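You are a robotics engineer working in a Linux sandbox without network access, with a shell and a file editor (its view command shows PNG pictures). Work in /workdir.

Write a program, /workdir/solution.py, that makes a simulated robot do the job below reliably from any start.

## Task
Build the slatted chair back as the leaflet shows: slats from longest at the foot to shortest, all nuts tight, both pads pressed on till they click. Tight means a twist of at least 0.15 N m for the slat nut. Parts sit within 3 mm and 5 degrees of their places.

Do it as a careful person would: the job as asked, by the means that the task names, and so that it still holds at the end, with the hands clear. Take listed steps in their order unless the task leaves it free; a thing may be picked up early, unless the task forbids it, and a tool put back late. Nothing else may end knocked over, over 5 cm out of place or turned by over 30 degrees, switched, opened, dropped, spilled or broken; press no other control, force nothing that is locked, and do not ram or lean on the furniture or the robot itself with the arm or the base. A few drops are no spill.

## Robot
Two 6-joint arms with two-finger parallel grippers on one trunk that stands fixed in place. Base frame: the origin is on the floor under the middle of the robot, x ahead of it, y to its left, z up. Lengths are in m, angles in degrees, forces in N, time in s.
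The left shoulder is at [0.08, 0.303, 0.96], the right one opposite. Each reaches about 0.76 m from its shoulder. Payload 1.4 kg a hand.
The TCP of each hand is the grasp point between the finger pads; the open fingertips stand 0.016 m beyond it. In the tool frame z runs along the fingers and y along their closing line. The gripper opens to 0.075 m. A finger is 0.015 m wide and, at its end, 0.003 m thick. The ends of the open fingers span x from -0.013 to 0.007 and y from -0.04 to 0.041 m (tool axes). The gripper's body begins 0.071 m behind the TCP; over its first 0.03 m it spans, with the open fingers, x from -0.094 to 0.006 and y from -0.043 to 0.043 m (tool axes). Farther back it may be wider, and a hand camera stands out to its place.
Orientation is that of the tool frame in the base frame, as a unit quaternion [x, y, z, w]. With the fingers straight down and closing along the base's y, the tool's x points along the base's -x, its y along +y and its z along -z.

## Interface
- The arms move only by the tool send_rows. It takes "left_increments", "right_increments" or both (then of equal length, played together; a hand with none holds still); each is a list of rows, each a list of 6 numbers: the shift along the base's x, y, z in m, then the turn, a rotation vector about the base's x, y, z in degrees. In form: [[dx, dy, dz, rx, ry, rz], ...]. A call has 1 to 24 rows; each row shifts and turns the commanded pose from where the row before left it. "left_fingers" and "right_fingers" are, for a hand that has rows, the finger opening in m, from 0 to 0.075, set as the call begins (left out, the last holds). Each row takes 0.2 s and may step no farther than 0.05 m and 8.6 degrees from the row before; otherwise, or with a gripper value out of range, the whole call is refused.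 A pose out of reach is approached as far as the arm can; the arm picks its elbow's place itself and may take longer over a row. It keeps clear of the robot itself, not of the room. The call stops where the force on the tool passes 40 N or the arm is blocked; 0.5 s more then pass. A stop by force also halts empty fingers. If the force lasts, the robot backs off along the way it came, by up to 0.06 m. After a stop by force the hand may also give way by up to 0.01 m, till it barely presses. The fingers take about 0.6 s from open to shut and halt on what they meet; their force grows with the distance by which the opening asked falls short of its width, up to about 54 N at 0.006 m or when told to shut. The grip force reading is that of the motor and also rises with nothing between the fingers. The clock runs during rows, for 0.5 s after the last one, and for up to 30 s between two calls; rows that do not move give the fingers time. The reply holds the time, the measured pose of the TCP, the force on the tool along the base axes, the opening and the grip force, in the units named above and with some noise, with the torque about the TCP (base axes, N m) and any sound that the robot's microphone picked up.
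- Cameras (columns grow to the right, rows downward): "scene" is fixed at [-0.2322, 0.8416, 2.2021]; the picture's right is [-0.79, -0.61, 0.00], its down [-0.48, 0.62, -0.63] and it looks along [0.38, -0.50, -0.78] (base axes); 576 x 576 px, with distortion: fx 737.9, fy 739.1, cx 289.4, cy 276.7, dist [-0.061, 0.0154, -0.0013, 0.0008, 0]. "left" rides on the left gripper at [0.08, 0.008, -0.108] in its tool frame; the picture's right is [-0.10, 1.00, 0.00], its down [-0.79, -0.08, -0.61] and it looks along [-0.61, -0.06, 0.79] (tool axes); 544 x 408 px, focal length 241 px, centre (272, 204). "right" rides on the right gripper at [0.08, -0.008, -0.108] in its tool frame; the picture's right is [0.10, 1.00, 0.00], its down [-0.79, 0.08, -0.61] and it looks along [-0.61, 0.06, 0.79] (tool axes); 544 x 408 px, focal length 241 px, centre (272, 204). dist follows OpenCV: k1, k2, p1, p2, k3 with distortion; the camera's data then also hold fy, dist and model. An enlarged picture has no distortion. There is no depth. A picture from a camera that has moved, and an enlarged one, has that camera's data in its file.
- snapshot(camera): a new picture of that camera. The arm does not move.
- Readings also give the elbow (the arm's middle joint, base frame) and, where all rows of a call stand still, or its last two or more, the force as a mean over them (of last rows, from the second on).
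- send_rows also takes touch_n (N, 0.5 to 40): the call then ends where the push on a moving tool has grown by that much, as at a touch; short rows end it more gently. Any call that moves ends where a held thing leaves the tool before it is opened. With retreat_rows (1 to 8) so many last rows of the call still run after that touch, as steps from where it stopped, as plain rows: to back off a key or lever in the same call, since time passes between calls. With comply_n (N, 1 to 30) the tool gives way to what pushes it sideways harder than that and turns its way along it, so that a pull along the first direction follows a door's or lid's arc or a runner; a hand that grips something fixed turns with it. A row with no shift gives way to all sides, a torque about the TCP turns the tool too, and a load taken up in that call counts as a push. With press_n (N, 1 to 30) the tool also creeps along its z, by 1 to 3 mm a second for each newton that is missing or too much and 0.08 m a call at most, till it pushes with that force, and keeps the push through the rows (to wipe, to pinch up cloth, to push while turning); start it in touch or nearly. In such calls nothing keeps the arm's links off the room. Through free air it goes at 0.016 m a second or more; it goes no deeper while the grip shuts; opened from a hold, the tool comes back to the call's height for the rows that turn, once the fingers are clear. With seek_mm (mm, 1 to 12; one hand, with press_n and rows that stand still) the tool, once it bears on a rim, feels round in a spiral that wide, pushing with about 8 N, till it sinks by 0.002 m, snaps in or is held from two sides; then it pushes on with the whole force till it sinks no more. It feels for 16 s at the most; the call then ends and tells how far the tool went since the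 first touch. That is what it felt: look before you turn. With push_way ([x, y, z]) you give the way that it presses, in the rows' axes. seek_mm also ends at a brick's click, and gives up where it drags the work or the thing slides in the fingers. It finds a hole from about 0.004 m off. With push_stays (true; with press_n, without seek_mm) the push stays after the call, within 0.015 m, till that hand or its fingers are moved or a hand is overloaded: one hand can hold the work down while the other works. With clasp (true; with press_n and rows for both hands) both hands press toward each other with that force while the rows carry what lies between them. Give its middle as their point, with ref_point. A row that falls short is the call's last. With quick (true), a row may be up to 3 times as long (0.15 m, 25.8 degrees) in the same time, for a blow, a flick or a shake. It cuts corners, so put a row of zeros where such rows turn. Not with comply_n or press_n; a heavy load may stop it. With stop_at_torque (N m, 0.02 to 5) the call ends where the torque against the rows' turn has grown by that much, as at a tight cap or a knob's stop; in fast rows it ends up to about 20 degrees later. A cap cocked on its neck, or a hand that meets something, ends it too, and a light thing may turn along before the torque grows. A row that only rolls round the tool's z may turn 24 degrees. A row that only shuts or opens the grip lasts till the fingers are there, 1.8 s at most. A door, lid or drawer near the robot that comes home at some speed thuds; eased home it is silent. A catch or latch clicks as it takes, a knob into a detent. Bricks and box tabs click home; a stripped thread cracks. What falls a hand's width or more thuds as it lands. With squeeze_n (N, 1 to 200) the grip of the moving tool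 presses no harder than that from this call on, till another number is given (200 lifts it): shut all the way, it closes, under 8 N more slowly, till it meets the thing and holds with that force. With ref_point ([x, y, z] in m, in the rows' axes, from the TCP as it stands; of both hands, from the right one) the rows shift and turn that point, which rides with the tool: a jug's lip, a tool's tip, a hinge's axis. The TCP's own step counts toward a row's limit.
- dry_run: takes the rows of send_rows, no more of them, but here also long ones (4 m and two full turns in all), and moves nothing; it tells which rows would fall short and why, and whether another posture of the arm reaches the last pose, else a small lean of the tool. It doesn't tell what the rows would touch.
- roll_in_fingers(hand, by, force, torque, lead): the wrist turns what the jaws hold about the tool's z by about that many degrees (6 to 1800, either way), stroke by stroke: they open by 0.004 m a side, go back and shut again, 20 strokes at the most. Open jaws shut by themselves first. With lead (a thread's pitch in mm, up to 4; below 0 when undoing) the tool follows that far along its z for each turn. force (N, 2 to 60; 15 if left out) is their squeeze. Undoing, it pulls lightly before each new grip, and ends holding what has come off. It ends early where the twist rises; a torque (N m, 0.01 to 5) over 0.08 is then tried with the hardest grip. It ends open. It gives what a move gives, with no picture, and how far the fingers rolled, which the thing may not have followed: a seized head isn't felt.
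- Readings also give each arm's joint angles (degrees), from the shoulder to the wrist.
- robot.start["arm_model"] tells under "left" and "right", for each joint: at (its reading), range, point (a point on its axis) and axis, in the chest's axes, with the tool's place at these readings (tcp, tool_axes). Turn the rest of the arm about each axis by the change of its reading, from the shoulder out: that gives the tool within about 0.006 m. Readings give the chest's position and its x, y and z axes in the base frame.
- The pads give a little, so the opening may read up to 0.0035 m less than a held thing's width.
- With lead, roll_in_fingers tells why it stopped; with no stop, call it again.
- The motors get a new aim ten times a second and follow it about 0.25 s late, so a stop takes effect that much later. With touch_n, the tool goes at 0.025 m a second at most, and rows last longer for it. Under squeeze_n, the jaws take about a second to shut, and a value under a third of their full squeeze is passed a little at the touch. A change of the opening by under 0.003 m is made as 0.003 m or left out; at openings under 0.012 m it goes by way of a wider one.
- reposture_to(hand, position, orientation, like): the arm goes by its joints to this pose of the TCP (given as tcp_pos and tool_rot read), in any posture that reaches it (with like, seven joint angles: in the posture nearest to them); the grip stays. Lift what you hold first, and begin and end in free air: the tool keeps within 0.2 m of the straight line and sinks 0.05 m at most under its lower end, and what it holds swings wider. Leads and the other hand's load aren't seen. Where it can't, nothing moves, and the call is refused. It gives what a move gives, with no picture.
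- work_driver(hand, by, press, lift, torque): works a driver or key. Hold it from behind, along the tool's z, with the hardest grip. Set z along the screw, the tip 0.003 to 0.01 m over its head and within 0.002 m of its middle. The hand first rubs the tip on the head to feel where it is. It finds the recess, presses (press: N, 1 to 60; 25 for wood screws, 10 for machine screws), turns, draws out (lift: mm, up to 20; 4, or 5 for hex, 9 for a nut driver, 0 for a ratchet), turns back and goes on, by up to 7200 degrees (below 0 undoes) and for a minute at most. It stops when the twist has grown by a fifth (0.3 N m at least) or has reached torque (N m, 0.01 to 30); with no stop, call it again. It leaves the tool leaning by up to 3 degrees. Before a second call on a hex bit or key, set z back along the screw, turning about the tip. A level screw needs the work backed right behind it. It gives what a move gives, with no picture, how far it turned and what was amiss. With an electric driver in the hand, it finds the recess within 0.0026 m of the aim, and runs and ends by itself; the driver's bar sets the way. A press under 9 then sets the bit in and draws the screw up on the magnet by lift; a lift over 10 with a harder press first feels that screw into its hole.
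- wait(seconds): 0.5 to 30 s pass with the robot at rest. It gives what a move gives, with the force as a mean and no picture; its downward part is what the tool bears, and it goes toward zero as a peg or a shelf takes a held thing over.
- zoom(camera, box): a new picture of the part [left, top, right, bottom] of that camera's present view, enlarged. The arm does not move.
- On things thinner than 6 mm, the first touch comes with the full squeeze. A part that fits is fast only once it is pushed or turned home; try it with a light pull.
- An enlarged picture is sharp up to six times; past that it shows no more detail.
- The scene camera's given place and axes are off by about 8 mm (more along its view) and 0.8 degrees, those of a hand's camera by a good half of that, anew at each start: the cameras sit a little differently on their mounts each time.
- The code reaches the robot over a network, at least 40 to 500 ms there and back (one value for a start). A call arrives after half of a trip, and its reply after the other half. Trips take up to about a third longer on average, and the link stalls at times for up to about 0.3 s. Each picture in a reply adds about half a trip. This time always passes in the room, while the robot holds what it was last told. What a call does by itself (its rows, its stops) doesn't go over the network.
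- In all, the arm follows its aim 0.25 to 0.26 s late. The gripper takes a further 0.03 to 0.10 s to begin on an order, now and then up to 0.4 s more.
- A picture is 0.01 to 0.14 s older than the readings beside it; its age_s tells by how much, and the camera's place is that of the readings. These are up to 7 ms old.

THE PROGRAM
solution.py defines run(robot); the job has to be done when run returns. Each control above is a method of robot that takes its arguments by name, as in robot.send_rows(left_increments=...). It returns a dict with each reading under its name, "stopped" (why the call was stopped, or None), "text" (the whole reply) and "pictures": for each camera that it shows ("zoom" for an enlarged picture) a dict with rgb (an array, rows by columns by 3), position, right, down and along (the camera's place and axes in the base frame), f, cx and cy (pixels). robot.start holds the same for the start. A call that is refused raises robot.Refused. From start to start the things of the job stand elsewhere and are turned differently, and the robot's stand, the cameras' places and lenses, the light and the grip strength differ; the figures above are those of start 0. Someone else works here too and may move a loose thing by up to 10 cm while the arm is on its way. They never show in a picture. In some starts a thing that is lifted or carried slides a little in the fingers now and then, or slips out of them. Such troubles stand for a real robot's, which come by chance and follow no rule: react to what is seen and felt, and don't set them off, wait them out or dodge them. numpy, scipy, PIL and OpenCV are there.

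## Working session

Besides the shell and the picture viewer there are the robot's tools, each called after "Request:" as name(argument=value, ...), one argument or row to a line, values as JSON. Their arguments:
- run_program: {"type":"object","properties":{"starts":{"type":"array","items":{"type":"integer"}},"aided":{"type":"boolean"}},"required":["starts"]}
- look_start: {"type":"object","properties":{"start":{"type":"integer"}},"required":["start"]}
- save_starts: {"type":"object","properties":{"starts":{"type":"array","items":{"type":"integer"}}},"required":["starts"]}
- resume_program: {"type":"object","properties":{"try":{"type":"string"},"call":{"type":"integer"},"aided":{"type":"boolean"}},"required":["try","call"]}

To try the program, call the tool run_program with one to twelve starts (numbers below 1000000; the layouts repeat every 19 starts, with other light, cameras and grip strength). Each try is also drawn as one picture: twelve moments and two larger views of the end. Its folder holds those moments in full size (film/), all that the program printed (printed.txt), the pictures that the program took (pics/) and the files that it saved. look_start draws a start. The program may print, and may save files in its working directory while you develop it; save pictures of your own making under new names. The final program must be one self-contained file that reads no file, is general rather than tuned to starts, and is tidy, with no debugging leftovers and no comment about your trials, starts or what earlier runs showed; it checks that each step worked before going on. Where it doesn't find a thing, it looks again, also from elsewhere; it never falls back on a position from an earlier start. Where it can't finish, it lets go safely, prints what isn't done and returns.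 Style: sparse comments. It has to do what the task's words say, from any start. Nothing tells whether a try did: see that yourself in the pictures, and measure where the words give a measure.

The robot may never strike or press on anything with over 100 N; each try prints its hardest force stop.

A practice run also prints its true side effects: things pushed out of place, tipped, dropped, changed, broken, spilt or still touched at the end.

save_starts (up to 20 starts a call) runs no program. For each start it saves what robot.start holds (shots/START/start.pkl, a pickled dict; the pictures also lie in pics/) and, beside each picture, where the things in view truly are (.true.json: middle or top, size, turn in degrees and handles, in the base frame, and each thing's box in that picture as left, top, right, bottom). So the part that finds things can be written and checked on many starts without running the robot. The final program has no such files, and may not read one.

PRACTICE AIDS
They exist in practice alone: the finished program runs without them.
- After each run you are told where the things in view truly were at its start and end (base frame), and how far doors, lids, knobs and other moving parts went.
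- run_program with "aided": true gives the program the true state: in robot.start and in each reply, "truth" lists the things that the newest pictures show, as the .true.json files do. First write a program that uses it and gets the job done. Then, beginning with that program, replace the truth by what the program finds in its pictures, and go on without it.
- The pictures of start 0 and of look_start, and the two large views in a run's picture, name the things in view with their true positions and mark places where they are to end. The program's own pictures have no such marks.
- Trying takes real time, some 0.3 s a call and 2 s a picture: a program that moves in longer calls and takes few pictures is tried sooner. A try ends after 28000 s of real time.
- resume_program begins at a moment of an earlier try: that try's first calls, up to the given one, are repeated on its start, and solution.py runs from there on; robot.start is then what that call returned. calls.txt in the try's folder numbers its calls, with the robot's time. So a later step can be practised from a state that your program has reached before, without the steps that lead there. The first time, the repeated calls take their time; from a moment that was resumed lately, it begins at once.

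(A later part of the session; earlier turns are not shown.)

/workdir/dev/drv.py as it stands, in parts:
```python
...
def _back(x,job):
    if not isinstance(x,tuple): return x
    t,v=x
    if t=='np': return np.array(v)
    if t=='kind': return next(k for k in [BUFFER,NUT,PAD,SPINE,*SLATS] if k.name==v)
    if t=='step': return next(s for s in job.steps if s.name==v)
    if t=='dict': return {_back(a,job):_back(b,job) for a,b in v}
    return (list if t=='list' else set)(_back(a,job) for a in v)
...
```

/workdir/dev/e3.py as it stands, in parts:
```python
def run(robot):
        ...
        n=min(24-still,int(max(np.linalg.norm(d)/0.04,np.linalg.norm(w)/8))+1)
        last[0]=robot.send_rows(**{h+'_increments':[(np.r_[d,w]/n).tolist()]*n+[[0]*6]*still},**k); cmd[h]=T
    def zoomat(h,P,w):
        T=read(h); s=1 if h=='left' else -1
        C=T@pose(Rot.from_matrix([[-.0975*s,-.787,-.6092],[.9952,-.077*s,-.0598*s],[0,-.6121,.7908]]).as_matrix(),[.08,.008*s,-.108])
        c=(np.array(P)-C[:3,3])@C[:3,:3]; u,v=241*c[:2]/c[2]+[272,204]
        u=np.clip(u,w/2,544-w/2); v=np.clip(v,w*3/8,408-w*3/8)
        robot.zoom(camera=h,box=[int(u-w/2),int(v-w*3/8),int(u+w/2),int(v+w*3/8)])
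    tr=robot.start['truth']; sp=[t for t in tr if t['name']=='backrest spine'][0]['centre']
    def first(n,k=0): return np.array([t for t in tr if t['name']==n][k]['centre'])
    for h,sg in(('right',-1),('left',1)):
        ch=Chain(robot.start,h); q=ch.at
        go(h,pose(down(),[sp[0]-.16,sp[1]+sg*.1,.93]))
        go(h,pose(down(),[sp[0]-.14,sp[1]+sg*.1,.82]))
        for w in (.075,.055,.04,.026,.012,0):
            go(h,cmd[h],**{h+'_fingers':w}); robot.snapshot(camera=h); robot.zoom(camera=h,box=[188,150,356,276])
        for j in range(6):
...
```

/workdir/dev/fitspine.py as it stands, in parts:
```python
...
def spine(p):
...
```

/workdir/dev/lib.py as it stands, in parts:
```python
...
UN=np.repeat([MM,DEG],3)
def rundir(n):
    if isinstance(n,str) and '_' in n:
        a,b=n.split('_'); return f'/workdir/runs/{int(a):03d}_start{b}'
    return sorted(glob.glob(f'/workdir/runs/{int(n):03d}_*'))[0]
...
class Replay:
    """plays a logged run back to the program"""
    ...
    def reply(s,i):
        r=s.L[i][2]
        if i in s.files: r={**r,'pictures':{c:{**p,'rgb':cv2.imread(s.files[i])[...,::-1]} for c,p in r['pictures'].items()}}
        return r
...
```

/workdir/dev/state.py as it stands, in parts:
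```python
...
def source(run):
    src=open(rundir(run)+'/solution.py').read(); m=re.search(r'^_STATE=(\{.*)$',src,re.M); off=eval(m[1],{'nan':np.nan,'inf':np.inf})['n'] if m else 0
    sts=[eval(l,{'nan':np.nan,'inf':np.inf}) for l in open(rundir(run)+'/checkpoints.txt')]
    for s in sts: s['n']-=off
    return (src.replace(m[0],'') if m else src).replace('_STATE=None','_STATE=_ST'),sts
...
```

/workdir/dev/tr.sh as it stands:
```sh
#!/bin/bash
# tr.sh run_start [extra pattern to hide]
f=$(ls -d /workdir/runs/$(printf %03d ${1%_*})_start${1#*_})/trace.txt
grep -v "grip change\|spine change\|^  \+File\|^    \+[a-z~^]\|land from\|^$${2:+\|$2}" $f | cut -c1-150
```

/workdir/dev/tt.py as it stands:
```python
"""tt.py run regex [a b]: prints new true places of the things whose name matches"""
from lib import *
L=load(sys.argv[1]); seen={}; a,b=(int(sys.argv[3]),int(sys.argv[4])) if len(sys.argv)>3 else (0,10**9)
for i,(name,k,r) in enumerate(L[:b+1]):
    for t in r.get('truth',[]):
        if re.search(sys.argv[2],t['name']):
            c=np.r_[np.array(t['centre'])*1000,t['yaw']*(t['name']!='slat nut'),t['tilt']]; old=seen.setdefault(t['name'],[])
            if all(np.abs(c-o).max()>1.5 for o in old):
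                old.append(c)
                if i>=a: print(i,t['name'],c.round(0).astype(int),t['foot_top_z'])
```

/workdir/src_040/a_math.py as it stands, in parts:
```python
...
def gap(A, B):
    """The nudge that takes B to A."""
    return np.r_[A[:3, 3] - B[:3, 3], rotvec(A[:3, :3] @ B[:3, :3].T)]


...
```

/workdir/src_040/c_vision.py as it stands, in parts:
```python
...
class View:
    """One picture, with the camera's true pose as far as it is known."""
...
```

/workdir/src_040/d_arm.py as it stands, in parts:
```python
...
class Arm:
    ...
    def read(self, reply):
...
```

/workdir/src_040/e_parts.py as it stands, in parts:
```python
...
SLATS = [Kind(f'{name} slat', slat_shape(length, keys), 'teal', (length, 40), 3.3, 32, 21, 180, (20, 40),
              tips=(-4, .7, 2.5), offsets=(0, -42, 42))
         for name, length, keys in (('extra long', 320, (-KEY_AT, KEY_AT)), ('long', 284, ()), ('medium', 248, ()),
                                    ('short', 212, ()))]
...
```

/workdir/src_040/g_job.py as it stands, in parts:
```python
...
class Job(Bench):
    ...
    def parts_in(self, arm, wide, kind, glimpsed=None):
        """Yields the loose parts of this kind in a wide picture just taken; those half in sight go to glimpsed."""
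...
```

View /workdir/tmp/a.png

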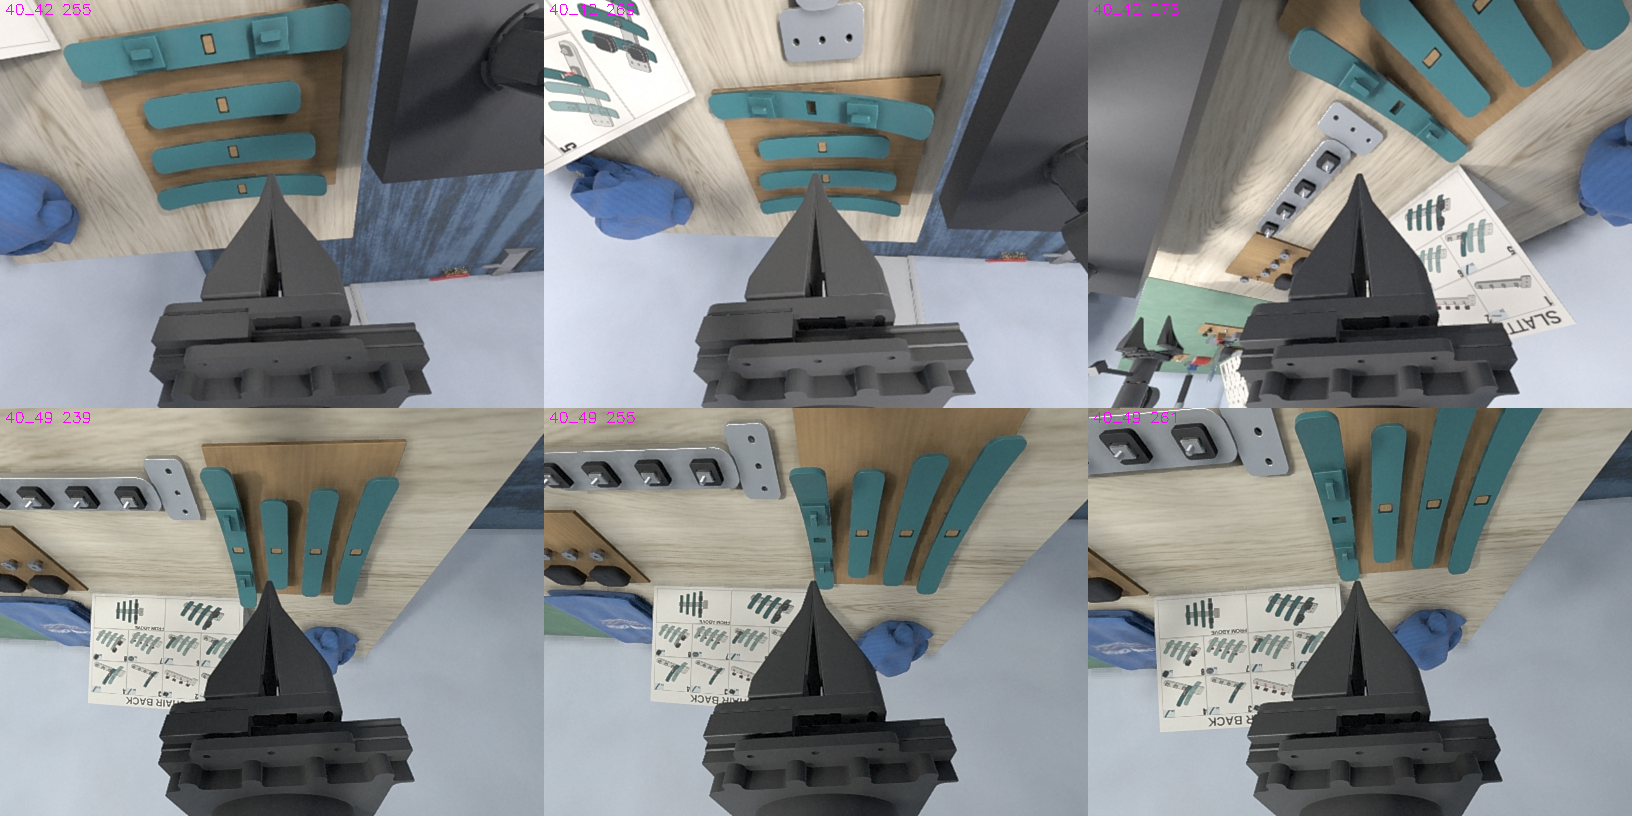

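```bash
cd /workdir && dev/tr.sh 40_51 "pushed\|landed" | awk '/===== long/{f=1} f' | head -24; echo; dev/tr.sh 40_47 "pushed\|landed" | awk '/===== medium/{f=1} f' | head -24; cat dev/lib.py | head -70
```

```text
 311  560.7 ===== long slat
 313  565.3 look left [391.57 327.6 ] from [260.31 317.79 914.49] yaw -0.0 slope 20.2
 314  565.3 recognise long slat 0.72 n 485 [394.65 374.04 766.77] yaw -0.2 slope 1.1 moved [-19.19  -2.65  22.04   0.95   0.58  -0.23]
 314  565.3 plan [394.65 374.04 766.77] yaw -0.2 slope 1.1 cost 1.3 ('left', 'tool yaw -0 tilt -8 lean 1')
 317  571.4 recognise long slat 0.83 n 294 [393.88 374.48 766.85] yaw -0.1 slope 0.4 moved [-0.77  0.43  0.09 -0.99 -0.15  0.14]
 317  571.4 plan [393.88 374.48 766.85] yaw -0.1 slope 0.4 cost 0.4 ('left', 'tool yaw -0 tilt 0 lean -0')
 320  577.9 grasp left miss [ 0.91  0.23  0.58  0.02 -0.25 -0.03] width 39.199999999999996
 323  580.4 insert left
 326  585.1 sight: part at [-2.66 -0.38 57.77  0.18 -0.71]
 331  591.1 sight: part at [ 1.64  0.77  4.96  0.68 -0.43]
 341  603.7 landed    [ 0.76 -0.4  -0.44  0.37  0.16  0.25] pulses 9 [-0.31  0.7  -0.08]
 344  605.7 sight: part at [ 1.25 -0.13 -6.98 -0.4   0.23]
 350  614.1 recognise long slat 0.82 n 177 [341.18   5.36 771.68] yaw 0.2 slope 0.1 moved [ 1.33 -0.17  0.22 -0.03 -0.48  0.  ]
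 350  614.1 sits True [ 0.94 -0.14  0.73 -0.03 -0.48  0.  ]
 350  614.1 ===== medium slat
 352  619.2 look left [391.57 327.6 ] from [260.51 317.36 915.54] yaw -0.1 slope 20.3
 354  626.4 look left [417.15 301.4 ] from [414.94 296.43 914.96] yaw -89.4 slope 0.5
 357  636.5 look left [250.03 454.42] from [252.36 466.91 912.1 ] yaw 89.3 slope 0.4
 360  646.5 look left [524.99 425.03] from [497.59 420.45 915.14] yaw -89.5 slope 7.9
 362  652.1 look left [321.57 267.6 ] from [ 284.97  286.78 1014.4 ] yaw -90.0 slope 8.2
 364  658.4 look left [491.57 267.6 ] from [ 288.49  275.73 1013.63] yaw -0.3 slope 19.9
 366  665.4 look left [291.56 327.5 ] from [291.74 255.62 961.8 ] yaw 90.0 slope 19.9
 368  670.5 look left [321.57 447.6 ] from [ 248.65  408.3  1015.15] yaw 90.1 slope 8.3
 370  675.1 look left [491.57 447.6 ] from [ 317.68  352.82 1011.37] yaw 90.8 slope 12.5

 351  603.7 ===== medium slat
 353  608.9 look left [345.94 440.65] from [ 271.6   349.87 1016.83] yaw 89.9 slope 10.0
 354  608.9 recognise medium slat 0.72 n 417 [346.23 486.43 763.9 ] yaw 0.3 slope 0.2 moved [ 0.23  2.43 -0.55 -0.09  0.16  0.27]
 354  608.9 plan [346.23 486.43 763.9 ] yaw 0.3 slope 0.2 cost 0.7 ('left', 'tool yaw 0 tilt 0 lean -0')
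 357  616.7 recognise medium slat 0.84 n 274 [346.29 485.62 766.13] yaw 0.4 slope 0.2 moved [ 0.06 -0.81  2.23  0.03  0.08  0.09]
 357  616.7 plan [346.29 485.62 766.13] yaw 0.4 slope 0.2 cost 0.4 ('left', 'tool yaw 0 tilt 0 lean -0')
 361  623.8 landed    [-1.25  0.26  0.02  0.02 -0.41  0.13] pulses 1 [ 0.47 -0.04 -0.54]
 362  625.1 grasp left miss [-1.22  0.33  0.1   0.05 -0.43  0.14] width 39.199999999999996
 363  625.1    ! ['stopped in row 7 (left hand): the held thing left the tool; the commanded pose is now the measured one']
 363  626.9 TROUBLE in go : the medium slat slipped out of the left hand
 363  626.9 recover
 367  630.9 ===== medium slat
 370  637.2 look left [345.43 486.16] from [ 270.11  342.71 1013.61] yaw 90.1 slope 19.8
 371  637.2 recognise medium slat none at [344.51 467.26 758.45] yaw 147.0 slope 0.0 best 0.33
 372  637.2 recognise medium slat 0.71 n 408 [356.77 490.97 768.07] yaw 179.7 slope 13.3 moved [ -4.47 -20.38  23.62  -0.51  13.32  14.59]
 372  637.2 plan [356.77 490.97 768.07] yaw 179.7 slope 13.3 cost 2.9 ('left', 'tool yaw -0 tilt -8 lean -2')
 375  646.0 recognise medium slat 0.85 n 283 [355.68 490.06 770.38] yaw -179.9 slope 14.0 moved [-1.09 -0.91  2.31 -0.06  0.67  0.49]
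 375  646.0 plan [355.68 490.06 770.38] yaw -179.9 slope 14.0 cost 2.3 ('left', 'tool yaw 0 tilt -16 lean -2')
 378  652.3 grasp left miss [ 0.01  0.99  1.71  0.1  -0.03  0.08] width 39.199999999999996
 381  654.6 insert left
 384  660.2 sight: part at [-1.27 -1.14 57.05  0.97  0.03]
 389  666.1 sight: part at [ 0.37  0.53 -1.14 -0.46  4.  ]
 393  670.4 sight: part at [0.29 2.12 2.37 2.44 0.65]
 396  675.1 landed    [-0.55  0.88 -2.59 -0.51  1.2  -0.16] pulses 2 [-0.74 -0.07  0.06]
"""offline helpers on the current src"""
import sys,glob,pickle,os,time
sys.path.insert(0,'/workdir/dev')
for _f in sorted(glob.glob('/workdir/src/*.py')): exec(compile(open(_f).read(),_f,'exec'))
np.set_printoptions(precision=2,suppress=True,linewidth=190)
UN=np.repeat([MM,DEG],3)
def rundir(n):
    if isinstance(n,str) and '_' in n:
        a,b=n.split('_'); return f'/workdir/runs/{int(a):03d}_start{b}'
    return sorted(glob.glob(f'/workdir/runs/{int(n):03d}_*'))[0]
def load(n):
    f=open(rundir(n)+'/log.pkl','rb'); L=[]
    while True:
        try: L.append(pickle.load(f))
        except Exception: break
    return L
def withrgb(n,i,r):
    out={}
    for c,p in (r.get('pictures') or {}).items():
        out[c]=p if 'rgb' in p else {**p,'rgb':cv2.imread(f'{rundir(n)}/pics/{i:03d}_{c}.png')[...,::-1]}
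    return {**r,'pictures':out}
def draw(view,items,others=(),scale=1,mask=True):
    im=view.rgb.copy()
    if mask: im[view.mask>0]=im[view.mask>0]*.6+[0,0,60]
    im=cv2.resize(im.astype(np.uint8),None,fx=scale,fy=scale,interpolation=cv2.INTER_CUBIC)
    for k,(sh,T) in enumerate(items):
        i,uv,n,_=view.edges(sh,T,others)
        for p in ((uv+.5)*scale-.5).round().astype(int): im[p[1],p[0]:p[0]+2]=[(255,0,0),(255,255,0),(0,255,0)][k%3]
    return im
def save(ims,cols=2,name='/workdir/tmp/a.png'):
    h=max(i.shape[0] for i in ims);w=max(i.shape[1] for i in ims)
    M=np.zeros((h*((len(ims)+cols-1)//cols),w*cols,3),np.uint8)
    for k,i in enumerate(ims): M[k//cols*h:k//cols*h+i.shape[0],k%cols*w:k%cols*w+i.shape[1]]=i
    cv2.imwrite(name,M[...,::-1])
class End(BaseException): pass
class Replay:
    """plays a logged run back to the program"""
    class Refused(Exception): pass
    def __init__(s,n,upto=10**9):
        s.L=load(n); s.n=0; s.upto=upto; d=rundir(n)+'/pics/'
        files=sorted((f for f in os.listdir(d) if f.endswith('.png') and not f.startswith('000_')),key=lambda f:int(f.split('_')[0]))
        calls=[i for i,(name,k,r) in enumerate(s.L) if i and r.get('pictures')]
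        s.files={i:d+f for i,f in zip(calls,files[len(files)-len(calls):])}
        s.start=s.last=s.L[0][2]
    def reply(s,i):
        r=s.L[i][2]
        if i in s.files: r={**r,'pictures':{c:{**p,'rgb':cv2.imread(s.files[i])[...,::-1]} for c,p in r['pictures'].items()}}
        return r
    def __getattr__(s,name):
        def call(**k):
            if s.n+1>=min(len(s.L),s.upto+1): raise End('log ends')
            if s.L[s.n+1][0]!=name: raise End(f'call {s.n+1}: logged {s.L[s.n+1][0]}, asked {name}')
            s.n+=1; s.last=s.reply(s.n); return s.last
        return call
def collect(run,names,upto=10**9):
    """replays a run with its own program; returns (call, method, job state, args) snapshots taken after the named Job methods"""
    import copy
    r=Replay(run,upto); G={}; src=open(rundir(run)+'/solution.py').read(); cwd=os.getcwd(); os.chdir('/workdir/tmp'); open('trace.txt','w'); out=[]
    exec(compile(src,'program.py','exec'),G)
    def hook(name):
        fn=getattr(G['Job'],name)
        def w(j,*a,**k):
            o=fn(j,*a,**k); arm=a[0] if a and hasattr(a[0],'tool') else None
            out.append(dict(n=r.n,name=name,args=a,spine=j.spine,table=j.table,tool=arm and arm.tool(),grip=arm and arm.grip,held=arm and arm.held and arm.held.name,fitted={s.name:T for s,T in j.fitted.items()}))
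            return o
        setattr(G['Job'],name,w)
    for n in names: hook(n)
    try: G['run'](r)
    except End: pass
    os.chdir(cwd)
```

```bash
cd /workdir && timeout 550 python3 dev/rp.py 40_51 313,314,316,317 1.4 2 2>&1 | tail -3; ls dev; sed -n 70,120p dev/lib.py
```

```text
Trying again: the extra long slat slipped out of the left hand.
log ends
build.py
cal12.py
calnew.py
calres.py
cmds.py
dp.py
drv.py
e1.py
e10.py
e11.py
e12.py
e13.py
e14.py
e15.py
e16.py
e17.py
e18.py
e19.py
e2.py
e20.py
e3.py
e4.py
e5.py
e6.py
e7.py
e8.py
e9.py
ed.py
errfit.py
errfit2.py
errfit3.py
fake.py
fitfinger.py
fitparts.py
fitparts2.py
fitspine.py
hts.py
jl.py
kin.py
lands.py
lib.py
lib0.py
mont.py
multi.py
nuts.py
prof.py
rec.py
rp.py
scores.py
sfm.py
slides.py
smoke.py
state.py
stuck.py
t1.py
t10.py
t2.py
t3.py
t4.py
t5.py
t6.py
t7.py
t8.py
t9.py
t_grip.py
t_tilt.py
t_tilt2.py
t_tilt3.py
t_torque.py
tr.sh
tt.py
util.py
vis.py
    os.chdir(cwd)
    def conv(v):
        u=View.__new__(View); u.__dict__.update({k:x for k,x in vars(v).items() if k!='colour'}); return u
    for o in out: o['views']=[conv(v) for a in o['args'] if isinstance(a,list) for v in a]; del o['args']
    return out
```

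View /workdir/tmp/a.png

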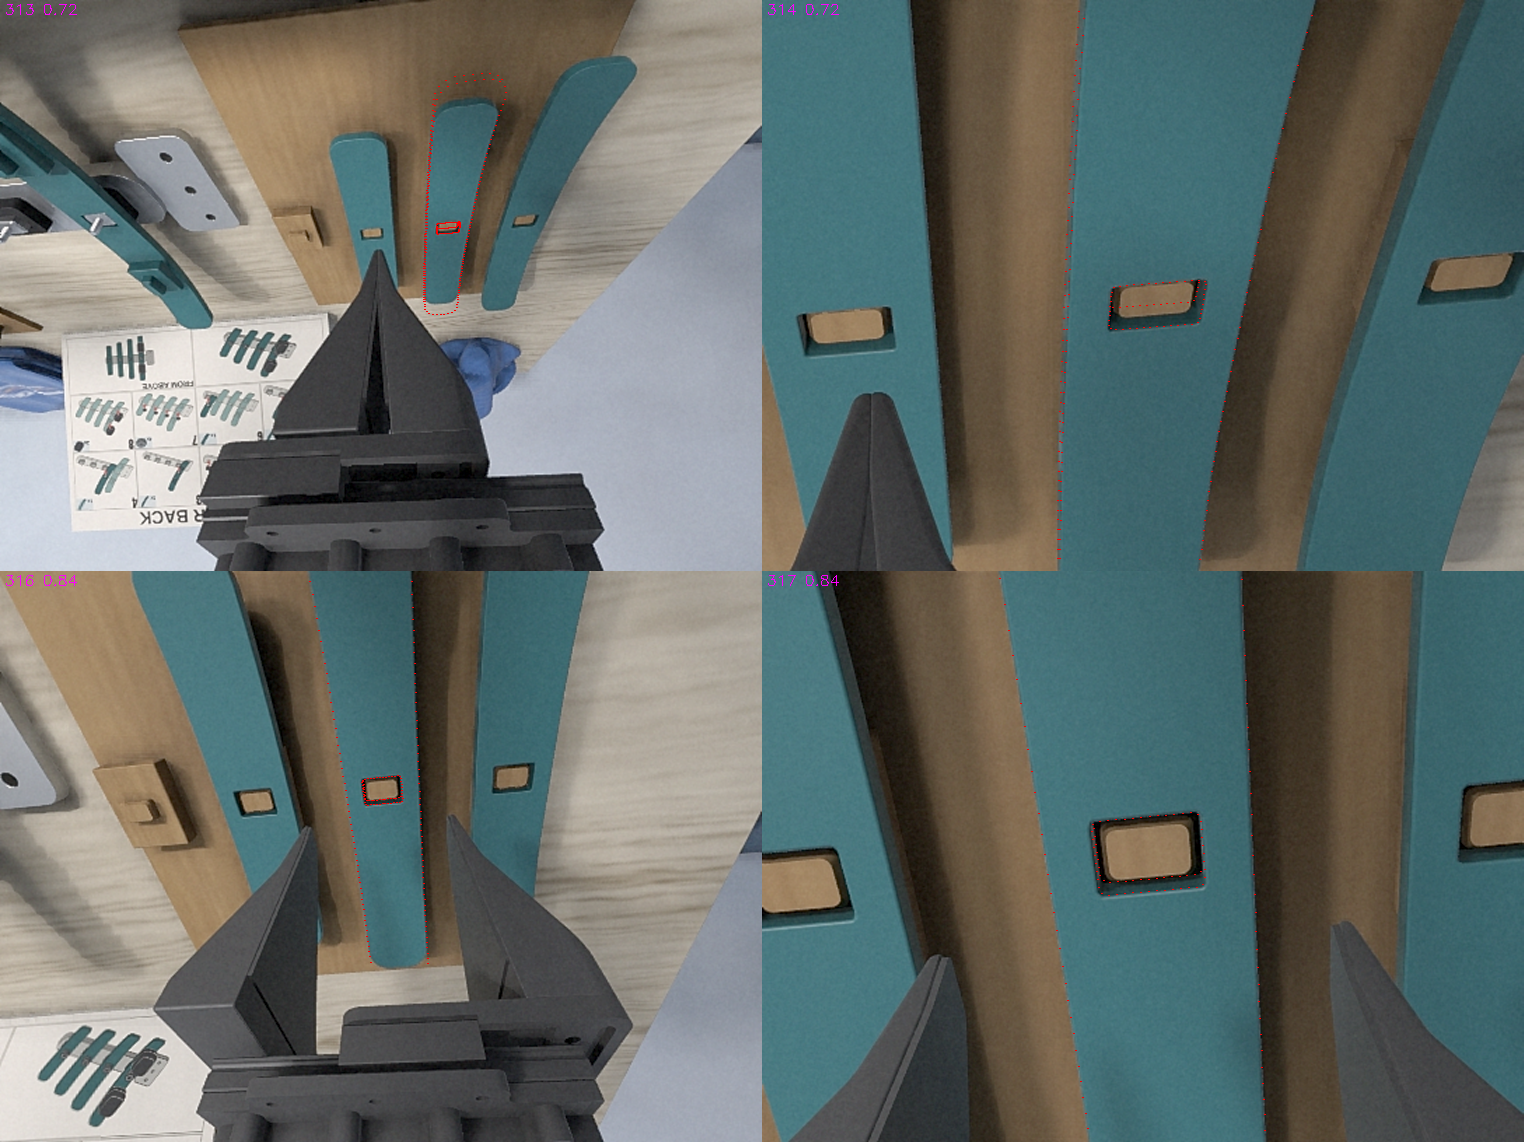

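```bash
cd /workdir && for f in runs/0{2[0-9],3[0-9],40}_*/trace.txt; do awk -v f=$f '/=====/{s=$4" "$5" "$6} /left the tool/{print f, s, $1, $7}' $f; done 2>/dev/null | sed 's/runs\///; s/\/trace.txt//' | head -40; for s in 55 53 47; do echo "--- $s"; dev/tr.sh 40_$s | grep -n "TROUBLE\|=====" | awk '/TROUBLE/{print p; print} {p=$0}' | uniq | head -14; done; cat dev/state.py | head -40
```

```text
030_start1 extra long slat 564 8
031_start10 nut 1  719 8
031_start10 nut 2  843 23
031_start10 nut 2  854 12
031_start10 nut 2  868 11
031_start10 nut 2  882 11
031_start10 nut 2  896 10
031_start10 nut 2  910 8
031_start10 nut 2  923 8
031_start10 nut 2  936 11
031_start10 nut 2  950 12
031_start10 nut 2  964 11
031_start10 nut 2  978 11
031_start10 nut 2  992 11
031_start10 nut 2  1006 11
031_start10 nut 2  1020 11
031_start10 nut 2  1034 10
031_start10 nut 2  1052 11
031_start10 nut 2  1066 11
031_start10 nut 2  1080 11
031_start10 nut 2  1094 11
031_start10 nut 2  1108 11
031_start10 nut 2  1122 12
031_start10 nut 2  1136 10
031_start10 nut 2  1150 11
031_start10 nut 2  1164 11
031_start10 nut 2  1178 11
031_start10 nut 2  1192 10
031_start10 nut 2  1205 11
031_start10 nut 2  1219 11
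031_start10 nut 2  1233 11
031_start10 nut 2  1247 11
031_start10 nut 2  1261 11
031_start10 nut 2  1275 11
031_start10 nut 2  1289 11
031_start10 nut 2  1303 11
031_start10 nut 2  1317 11
031_start10 nut 2  1331 8
031_start10 nut 2  1344 8
031_start10 nut 2  1357 7
--- 55
10:  69  163.8 ===== buffer 1
18:  88  197.9 TROUBLE in grasp : the fingers do not get down beside the buffer
81: 218  392.9 ===== buffer 4
106: 244  497.4 TROUBLE in go : the left arm was stopped on its way
108: 247  500.9 ===== buffer 4
210: 428  824.8 TROUBLE in insert : the buffer does not go on
450:1216 1860.8 ===== medium slat
472:1269 1941.1 TROUBLE in tighten : the fingers did not close on the nut
515:1555 2277.1 ===== short slat
555:1810 2572.7 TROUBLE in see_spine : the spine is not where it was
558:1816 2587.3 ===== nut 4
563:1832 2613.7 TROUBLE in tighten : the fingers did not close on the nut
565:1835 2618.3 ===== nut 4
570:1851 2647.6 TROUBLE in tighten : the fingers did not close on the nut
--- 53
93: 237  451.4 ===== extra long slat
108: 272  510.2 TROUBLE in insert : the extra long slat does not go on
182: 415  735.5 ===== extra long slat
245: 552  933.1 TROUBLE in insert : the nut does not go on
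--- 47
144: 351  603.7 ===== medium slat
154: 363  626.9 TROUBLE in go : the medium slat slipped out of the left hand
196: 440  738.8 ===== extra long slat
256: 587  928.9 TROUBLE in insert : the nut does not go on
"""job_at(run, call): the Job of the current src, in the state that the run had when it asked for call+1; its link replays on from there"""
from lib import *
def source(run):
    src=open(rundir(run)+'/solution.py').read(); m=re.search(r'^_STATE=(\{.*)$',src,re.M); off=eval(m[1],{'nan':np.nan,'inf':np.inf})['n'] if m else 0
    sts=[eval(l,{'nan':np.nan,'inf':np.inf}) for l in open(rundir(run)+'/checkpoints.txt')]
    for s in sts: s['n']-=off
    return (src.replace(m[0],'') if m else src).replace('_STATE=None','_STATE=_ST'),sts
def job_at(run,call):
    src,sts=source(run)
    st=[s for s in sts if s['n']<=call and not s['name'].startswith(('insert','tighten','click','recover'))][-1]
    r=Replay(run,call); r.n=st['n']
    i=max(i for i in range(r.n+1) if 'left_joint angles' in r.L[i][2]); r.start=r.last=r.L[i][2]
    G={'_ST':st}
    cwd=os.getcwd(); os.chdir('/workdir/tmp'); open('trace.txt','w'); exec(compile(src,'program.py','exec'),G)
    try: G['run'](r)
    except End as e: print('replayed to',r.n,e)
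    os.chdir(cwd); old=G['_G']['job']; r.upto=10**9
    r.start={**old.link.reply,**old._model}; job=Job(r); H={}
    exec(open('/workdir/dev/drv.py').read().split('def _checkpoint')[0],globals(),H); globals().update(H)
    for k,v in vars(old).items():
        if k not in('link','arms','left','right','steps','_model','random'): setattr(job,k,_back(G['_plain'](v),job))
    for a,b in zip(job.arms,old.arms):
        for k,v in vars(b).items():
            if k not in('link','chain'): setattr(a,k,_back(G['_plain'](v),job))
    return job,r
def view_at(job,r,arm,i):
    p=r.reply(i)['pictures']; return View(next(iter(p.values())),arm)
def collect_from(run,checkpoint,method,upto=10**9):
    """replays from a checkpoint; returns the state before each call of a Job method(arm, views)"""
    src,sts=source(run)
    st=next(s for s in sts if s['name']==checkpoint); r=Replay(run,upto); r.n=st['n']
    i=max(i for i in range(r.n+1) if 'left_joint angles' in r.L[i][2]); r.start=r.last=r.L[i][2]
    G={'_ST':st}; out=[]
    cwd=os.getcwd(); os.chdir('/workdir/tmp'); open('trace.txt','w'); exec(compile(src,'program.py','exec'),G)
    fn=getattr(G['Job'],method)
    def conv(v):
        u=View.__new__(View); u.__dict__.update({k:x for k,x in vars(v).items() if k!='colour'}); u.rgb=u.rgb.astype(np.uint8); u.smooth=None; return u
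    def w(j,arm,views,*a,**k):
        o=dict(run=run,n=r.n,spine=j.spine,tool=arm.tool(),grip=arm.grip,held=arm.held and arm.held.name,fitted={s.name:T for s,T in j.fitted.items()},views=[conv(v) for v in views]); out.append(o)
        res=fn(j,arm,views,*a,**k); o['after']=arm.grip; return res
```

```bash
cd /workdir && for f in runs/0{2[0-9],3[0-9],40}_*/trace.txt; do awk -v f=$f '/=====/{s=$4" "$5} /left the tool/{if(!seen[s]++) print f, s, $1, "row",$7}' $f; done 2>/dev/null | sed 's/runs\///; s/\/trace.txt//' | head -40;  dev/tr.sh 40_55 | awk '$1>=69 && $1<=100 || $1>=218 && $1<=300' | head -70
```

```text
030_start1 extra long 564 row 8
031_start10 nut 1 719 row 8
031_start10 nut 2 843 row 23
031_start10 nut 3 1830 row 21
031_start16 nut 2 614 row 6
031_start4 nut 2 593 row 9
031_start4 nut 3 954 row 15
031_start4 nut 4 1313 row 22
031_start4 pad 1 1680 row 8
031_start9 nut 3 700 row 10
033_start10 nut 3 791 row 15
033_start11 nut 1 595 row 13
033_start11 nut 4 1211 row 17
033_start13 nut 4 937 row 9
033_start16 nut 1 621 row 12
033_start16 nut 2 831 row 1
033_start17 nut 1 496 row 8
033_start18 nut 2 666 row 8
033_start18 nut 4 1151 row 16
033_start2 nut 1 674 row 12
033_start2 nut 3 1084 row 16
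033_start4 nut 1 473 row 16
033_start5 nut 1 516 row 7
033_start5 nut 2 690 row 6
033_start9 nut 1 546 row 16
033_start9 nut 2 801 row 4
033_start9 nut 3 1047 row 4
035_start3 extra long 335 row 6
035_start3 medium slat 431 row 7
038_start7 pad 1 33 row 8
040_start42 extra long 263 row 6
040_start47 medium slat 363 row 7
040_start49 extra long 249 row 7
040_start51 extra long 261 row 7
  69  163.8 pulled [331.43 -35.16 747.94] yaw -90.9 slope 0.3
  69  163.8 ===== buffer 1
  71  169.6 look right [ 420.78 -365.82] from [ 272.48 -362.55 1018.47] yaw 0.2 slope 20.6
  72  169.6 recognise buffer 0.81 n 262 [ 413.69 -466.91  764.67] yaw 47.8 slope 95.9 moved [-12.31   5.09  14.27  69.26  69.57  35.86]
  72  169.6 plan [ 413.69 -466.91  764.67] yaw 47.8 slope 95.9 cost 45.7 ('right', 'tool yaw -21 tilt -15 lean -18')
  75  178.3 recognise buffer 0.73 n 253 [ 417.08 -469.86  760.78] yaw 55.9 slope 100.6 moved [ 3.38 -2.96 -3.89 -1.04  5.19 10.88]
  75  178.3 plan [ 417.08 -469.86  760.78] yaw 55.9 slope 100.6 cost 49.0 ('right', 'tool yaw -8 tilt -15 lean -18')
  77  183.5 pushed: miss [-8.18 -0.14 24.22 -0.42  2.92  0.68] force [ 3.86  0.41 11.92]
  88  197.9 landed    [-15.79   8.35  13.91   1.72   5.65   1.25] pulses 10 [-0.52  1.52  6.65]
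  88  197.9 TROUBLE in grasp : the fingers do not get down beside the buffer
  88  197.9 recover
  91  202.9 ===== buffer 1
  93  206.8 look right [ 417.08 -469.86] from [ 271.41 -454.04 1018.83] yaw -0.0 slope 20.0
  94  206.8 recognise buffer 0.77 n 550 [ 339.09 -439.55  749.5 ] yaw 53.4 slope 0.3 moved [ 1.09  0.45 -0.9  -0.33  0.08  8.4 ]
  94  206.8 plan [ 339.09 -439.55  749.5 ] yaw 53.4 slope 0.3 cost 0.8 ('right', 'tool yaw -37 tilt -8 lean -0')
  97  214.8 recognise buffer 0.80 n 526 [ 338.15 -438.67  749.84] yaw 53.6 slope 0.3 moved [-0.94  0.88  0.34  0.31  0.2   0.23]
  97  214.8 plan [ 338.15 -438.67  749.84] yaw 53.6 slope 0.3 cost 1.0 ('right', 'tool yaw 54 tilt 0 lean 0')
 100  219.8 recognise buffer 0.82 n 502 [ 338.4  -437.97  750.63] yaw 53.6 slope 0.6 moved [ 0.25  0.7   0.79 -0.51 -0.12 -0.05]
 100  219.8 plan [ 338.4  -437.97  750.63] yaw 53.6 slope 0.6 cost 1.1 ('right', 'tool yaw -36 tilt -8 lean -1')
 218  392.9 recognise buffer 0.80 n 406 [ 331.53 -107.69  764.93] yaw -90.7 slope 0.1 moved [-1.2   0.22  1.51 -0.02 -0.39  0.13]
 218  392.9 sits True [-0.05  0.24 -0.03 -0.02 -0.39  0.13]
 218  392.9 ===== buffer 4
 220  397.6 look right [ 420.78 -365.82] from [ 270.97 -361.62 1019.78] yaw 0.2 slope 20.5
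 221  397.6 recognise buffer none at [ 648.  -486.   750.4] yaw 90.0 slope 0.0 best 0.77
 222  397.6 recognise buffer none at [ 648.  -454.   750.4] yaw 90.0 slope 0.0 best 0.75
 223  397.6 recognise buffer none at [ 594.  -460.   750.4] yaw 0.0 slope 0.0 best 0.62
 224  397.6 recognise buffer none at [ 594.  -290.   750.4] yaw 0.0 slope 0.0 best 0.62
 225  397.6 recognise buffer none at [ 552.  -330.   750.4] yaw 90.0 slope 0.0 best 0.51
 226  397.6 recognise buffer none at [ 554.  -418.   750.4] yaw 0.0 slope 0.0 best 0.50
 227  397.6 recognise buffer none at [ 594.  -416.   750.4] yaw 0.0 slope 0.0 best 0.48
 228  397.6 recognise buffer none at [ 554.  -454.   750.4] yaw 90.0 slope 0.0 best 0.50
 230  436.6 look right [ 648. -454.] from [ 569.66 -430.48  924.29] yaw 1.4 slope 21.9
 231  436.6 recognise buffer none at [ 554.  -334.   750.4] yaw 0.0 slope 0.0 best 0.48
 232  436.6 recognise buffer none at [ 574.  -280.   750.4] yaw 0.0 slope 0.0 best 0.53
 233  436.6 recognise buffer none at [ 554.  -412.   750.4] yaw 0.0 slope 0.0 best 0.59
 234  436.6 recognise buffer none at [ 574.  -460.   750.4] yaw 0.0 slope 0.0 best 0.65
 235  436.6 recognise buffer none at [ 582.  -416.   750.4] yaw 90.0 slope 0.0 best 0.65
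 236  436.6 recognise buffer none at [ 546.  -288.   750.4] yaw 90.0 slope 0.0 best 0.55
 237  436.6 recognise buffer none at [ 582.  -326.   750.4] yaw 90.0 slope 0.0 best 0.68
 239  476.7 look right [ 350.78 -305.82] from [ 250.34 -340.84 1023.57] yaw -0.6 slope 13.1
 240  476.7 recognise buffer none at [ 560.  -340.   750.4] yaw 135.0 slope 0.0 best 0.59
 241  476.7 recognise buffer none at [ 646.  -454.   750.4] yaw 90.0 slope 0.0 best 0.79
 242  476.7 recognise buffer none at [538.  338.  750.4] yaw 0.0 slope 0.0 best 0.63
 243  476.7 recognise buffer 0.68 n 359 [220.12  82.13 743.45] yaw -85.5 slope 100.6 moved [ 18.12  10.13  -6.95  72.92 -79.74 -60.94]
 243  476.7 plan [220.12  82.13 743.45] yaw -85.5 slope 100.6 cost 51.3 ('left', 'tool yaw -1 tilt 8 lean -5')
 244  476.7    ! ["left hand out of reach, approached as far as the arm can: row 8 (row 8: the arm would meet the robot's body; s"]
 244  497.4 TROUBLE in go : the left arm was stopped on its way
 244  497.4 recover
 247  500.9 ===== buffer 4
 249  503.2 look right [ 420.78 -365.82] from [ 269.97 -362.08 1020.79] yaw -0.0 slope 20.0
 250  503.2 recognise buffer 0.77 n 240 [ 631.36 -453.35  746.26] yaw 178.5 slope 33.4 moved [-14.64  14.65  -4.14  26.2   25.93  85.81]
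 250  503.2 plan [ 631.36 -453.35  746.26] yaw 178.5 slope 33.4 cost inf None
 251  503.2 recognise buffer none at [ 592.  -292.   750.4] yaw 0.0 slope 0.0 best 0.68
 252  503.2 recognise buffer none at [ 594.  -462.   750.4] yaw 0.0 slope 0.0 best 0.66
 253  503.2 recognise buffer none at [ 552.  -332.   750.4] yaw 90.0 slope 0.0 best 0.59
 254  503.2 recognise buffer none at [ 550.  -422.   750.4] yaw 90.0 slope 0.0 best 0.60
 255  503.2 recognise buffer none at [ 594.  -420.   750.4] yaw 90.0 slope 0.0 best 0.51
 256  503.2 recognise buffer none at [ 554.  -456.   750.4] yaw 90.0 slope 0.0 best 0.53
 257  503.2 recognise buffer 0.72 n 428 [ 647.36 -483.37  737.52] yaw 105.0 slope 34.6 moved [  1.36  12.63 -12.88   4.68  34.38  14.58]
 257  503.2 plan [ 647.36 -483.37  737.52] yaw 105.0 slope 34.6 cost inf None
 259  545.1 look right [ 592. -292.] from [ 551.12 -298.69  916.05] yaw 0.0 slope 19.5
 260  545.1 recognise buffer none at [ 574.  -476.   750.4] yaw 0.0 slope 0.0 best 0.58
 261  545.1 recognise buffer none at [ 552.  -418.   750.4] yaw 0.0 slope 0.0 best 0.50
 262  545.1 recognise buffer none at [ 576.  -342.   750.4] yaw 0.0 slope 0.0 best 0.64
 263  545.1 recognise buffer none at [ 576.  -290.   750.4] yaw 0.0 slope 0.0 best 0.58
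 264  545.1 recognise buffer none at [ 548.  -298.   750.4] yaw 90.0 slope 0.0 best 0.52
 265  545.1 recognise buffer none at [ 548.  -334.   750.4] yaw 90.0 slope 0.0 best 0.46
 266  545.1 recognise buffer none at [ 580.  -424.   750.4] yaw 90.0 slope 0.0 best 0.55
 267  545.1 recognise buffer none at [ 546.  -466.   750.4] yaw 90.0 slope 0.0 best 0.49
 269  587.6 look right [ 594. -462.] from [ 554.2  -452.48  920.49] yaw 0.6 slope 21.8
```

```bash
cd /workdir && timeout 550 python3 dev/rp.py 40_55 71,72,74,75,93 1 3 2>&1 | tail -3; python3 dev/tt.py 40_55 "rubber" 0 330 | head -30
```

```text
Trying again: the fingers do not get down beside the buffer.
log ends
0 rubber buffer [ 383 -370  751  -39   13] [0.74, 0.762]
0 rubber buffer [ 373 -286  746 -142    0] [0.74, 0.752]
0 rubber buffer [ 352 -438  746   54    0] [0.74, 0.752]
0 rubber buffer [ 431 -467  755  -90    0] [0.749, 0.761]
76 rubber buffer [ 436 -463  755  -89    0] [0.749, 0.761]
80 rubber buffer [ 435 -463  757  -89    7] [0.749, 0.765]
81 rubber buffer [ 435 -462  758  -89    9] [0.749, 0.766]
82 rubber buffer [ 435 -462  759  -89   13] [0.749, 0.769]
83 rubber buffer [ 435 -461  759  -89   15] [0.749, 0.77]
87 rubber buffer [ 435 -461  760  -89   18] [0.749, 0.771]
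88 rubber buffer [ 432 -445  767 -150   90] [0.749, 0.785]
91 rubber buffer [ 432 -445  767  -20   90] [0.749, 0.785]
105 rubber buffer [ 432 -445  767    2   90] [0.749, 0.785]
106 rubber buffer [ 432 -445  767   -6   90] [0.749, 0.785]
107 rubber buffer [ 432 -445  767  -23   90] [0.749, 0.785]
108 rubber buffer [ 432 -445  767  -26   90] [0.749, 0.785]
109 rubber buffer [ 432 -445  767   16   90] [0.749, 0.785]
111 rubber buffer [ 432 -445  767  -68   90] [0.749, 0.785]
112 rubber buffer [ 432 -445  767  -10   90] [0.749, 0.785]
113 rubber buffer [ 432 -445  767   27   90] [0.749, 0.785]
114 rubber buffer [ 432 -445  767   18   90] [0.749, 0.785]
115 rubber buffer [ 432 -446  767   12   90] [0.749, 0.785]
116 rubber buffer [ 432 -446  767  -14   90] [0.749, 0.785]
117 rubber buffer [ 353 -435  746   54    0] [0.74, 0.752]
117 rubber buffer [ 428 -447  770 -146   85] [0.749, 0.791]
118 rubber buffer [ 356 -437  833   54    1] [0.827, 0.839]
121 rubber buffer [340  54 838  91   1] [0.831, 0.845]
124 rubber buffer [338  50 798  90   1] [0.792, 0.805]
125 rubber buffer [344  51 793  90   2] [0.786, 0.8]
126 rubber buffer [342  49 785  90   2] [0.778, 0.792]
```

View /workdir/tmp/a.png

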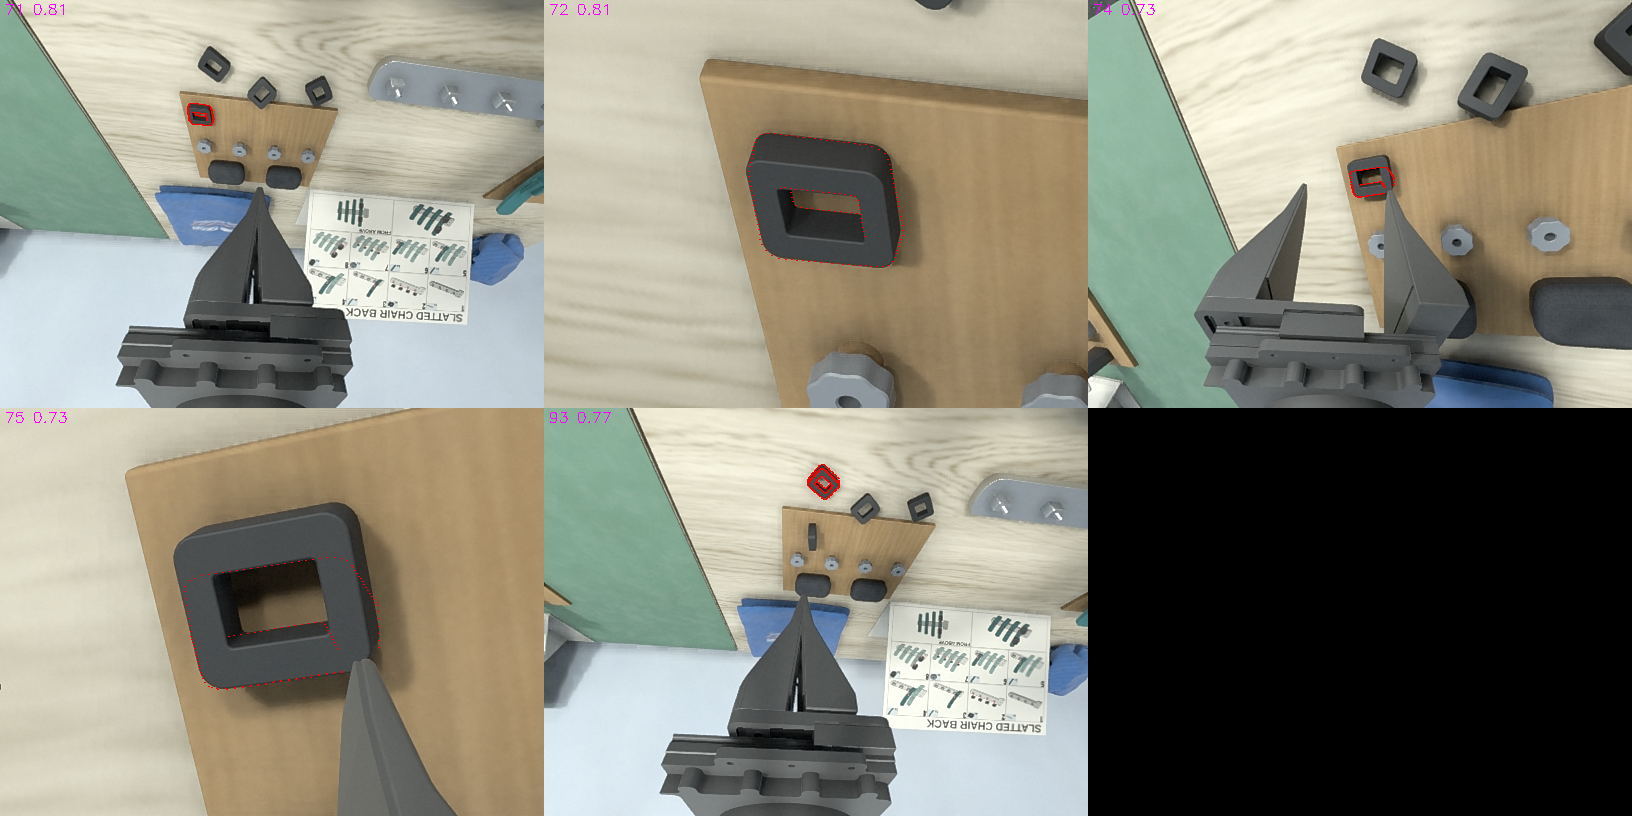

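```bash
cd /workdir && cat > dev/looks.py <<'E'
"""looks(run, word): yields (call, job, arm, wide, truth) for each search picture taken during steps whose name holds word; zooms are replayed or faked"""
from state import *
exec(open('/workdir/dev/drv.py').read().split('def _checkpoint')[0])
def looks(run,word,most=99,close=False):
    src,sts=source(run); r=Replay(run); step=None; calls=[]
    for l in open(rundir(run)+'/trace.txt'):
        w=l.split()
        if '=====' in l: step=l.split('=====')[1].strip(); n0=int(w[0])
        elif len(w)>2 and w[2]=='look' and step and word in step: calls.append((int(w[0]),n0,step,w[3]))
    for n,n0,step,hand in calls[:most]:
        st=[s for s in sts if s['n']<=n0 and s['name']==step][-1]
        i=max(i for i in range(st['n']+1) if 'left_joint angles' in r.L[i][2]); r.start={**r.L[i][2],**st['model']}; job=Job(r)
        for k,v in st['job'].items(): setattr(job,k,_back(v,job))
        for a,d in zip(job.arms,st['arms']):
            for k,v in d.items(): setattr(a,k,_back(v,job))
        for i in range(st['n']+1,n+1):
            if 'left_joint angles' in r.L[i][2]:
                for a in job.arms: a.read(r.L[i][2])
        if r.L[n][0]!='snapshot': continue
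        arm=job.arms[hand=='right']; pic=r.reply(n)['pictures'][hand]; wide=View(pic,arm)
        zooms=[]
        for i in range(n+1,len(r.L)):
            if r.L[i][0]!='zoom': break
            zooms.append(i)
        def picture(call,box,arm=arm,pic=pic,zooms=zooms):
            box=np.array(box,float)
            for i in zooms:
                b=np.array(r.L[i][1]['box']);
                if np.abs(b-box).max()<.22*(b[3]-b[1]): return View(r.reply(i)['pictures']['zoom'],arm)
            s=544/(box[2]-box[0]); rgb=cv2.warpAffine(np.ascontiguousarray(pic['rgb']),np.array([[s,0,(.5-box[0])*s-.5],[0,s,(.5-box[1])*s-.5]]),(544,408),flags=cv2.INTER_CUBIC)
            return View(dict(rgb=rgb,f=pic['f']*s,cx=(pic['cx']-box[0])*s,cy=(pic['cy']-box[1])*s),arm)
        arm.picture=picture
        truth={}
        for i in range(n+1):
            for t in r.L[i][2].get('truth',[]):
                truth[t['name'] if 'slat' in t['name'] and 'nut' not in t['name'] or 'spine' in t['name'] else t.get('id',t['name'])]=t
        now=r.L[n][2].get('truth',[]); off=np.array(truth['backrest spine']['centre'][:2])-job.spine[:2,3]
        yield n,job,arm,wide,step,now,off
E
cd dev && python3 - <<'E'
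from looks import *
for n,job,arm,wide,step,now,off in looks('40_42','extra long',2):
    print(n,step,off); print([t for t in now if 'extra' in t['name']])
    t=time.time(); print([gap(T,np.eye(4))/UN for T in job.parts_in(arm,wide,SLATS[0])],time.time()-t)
E
```

```text
255 extra long slat [ 0.01 -0.01]
[{'name': 'extra long slat', 'centre': [0.36, 0.269, 0.778], 'size': [0.04, 0.32, 0.033], 'yaw': -90.0, 'tilt': 0, 'foot_top_z': [0.761, 0.794]}]
[array([340.66, 282.94, 770.9 ,   0.44,   0.58,   1.59])] 1.9776818752288818
269 extra long slat [ 0.01 -0.01]
[{'name': 'extra long slat', 'centre': [0.371, 0.268, 0.781], 'size': [0.04, 0.32, 0.033], 'yaw': -90.0, 'tilt': 13, 'foot_top_z': [0.728, 0.835]}]
[] 1.3056719303131104
```

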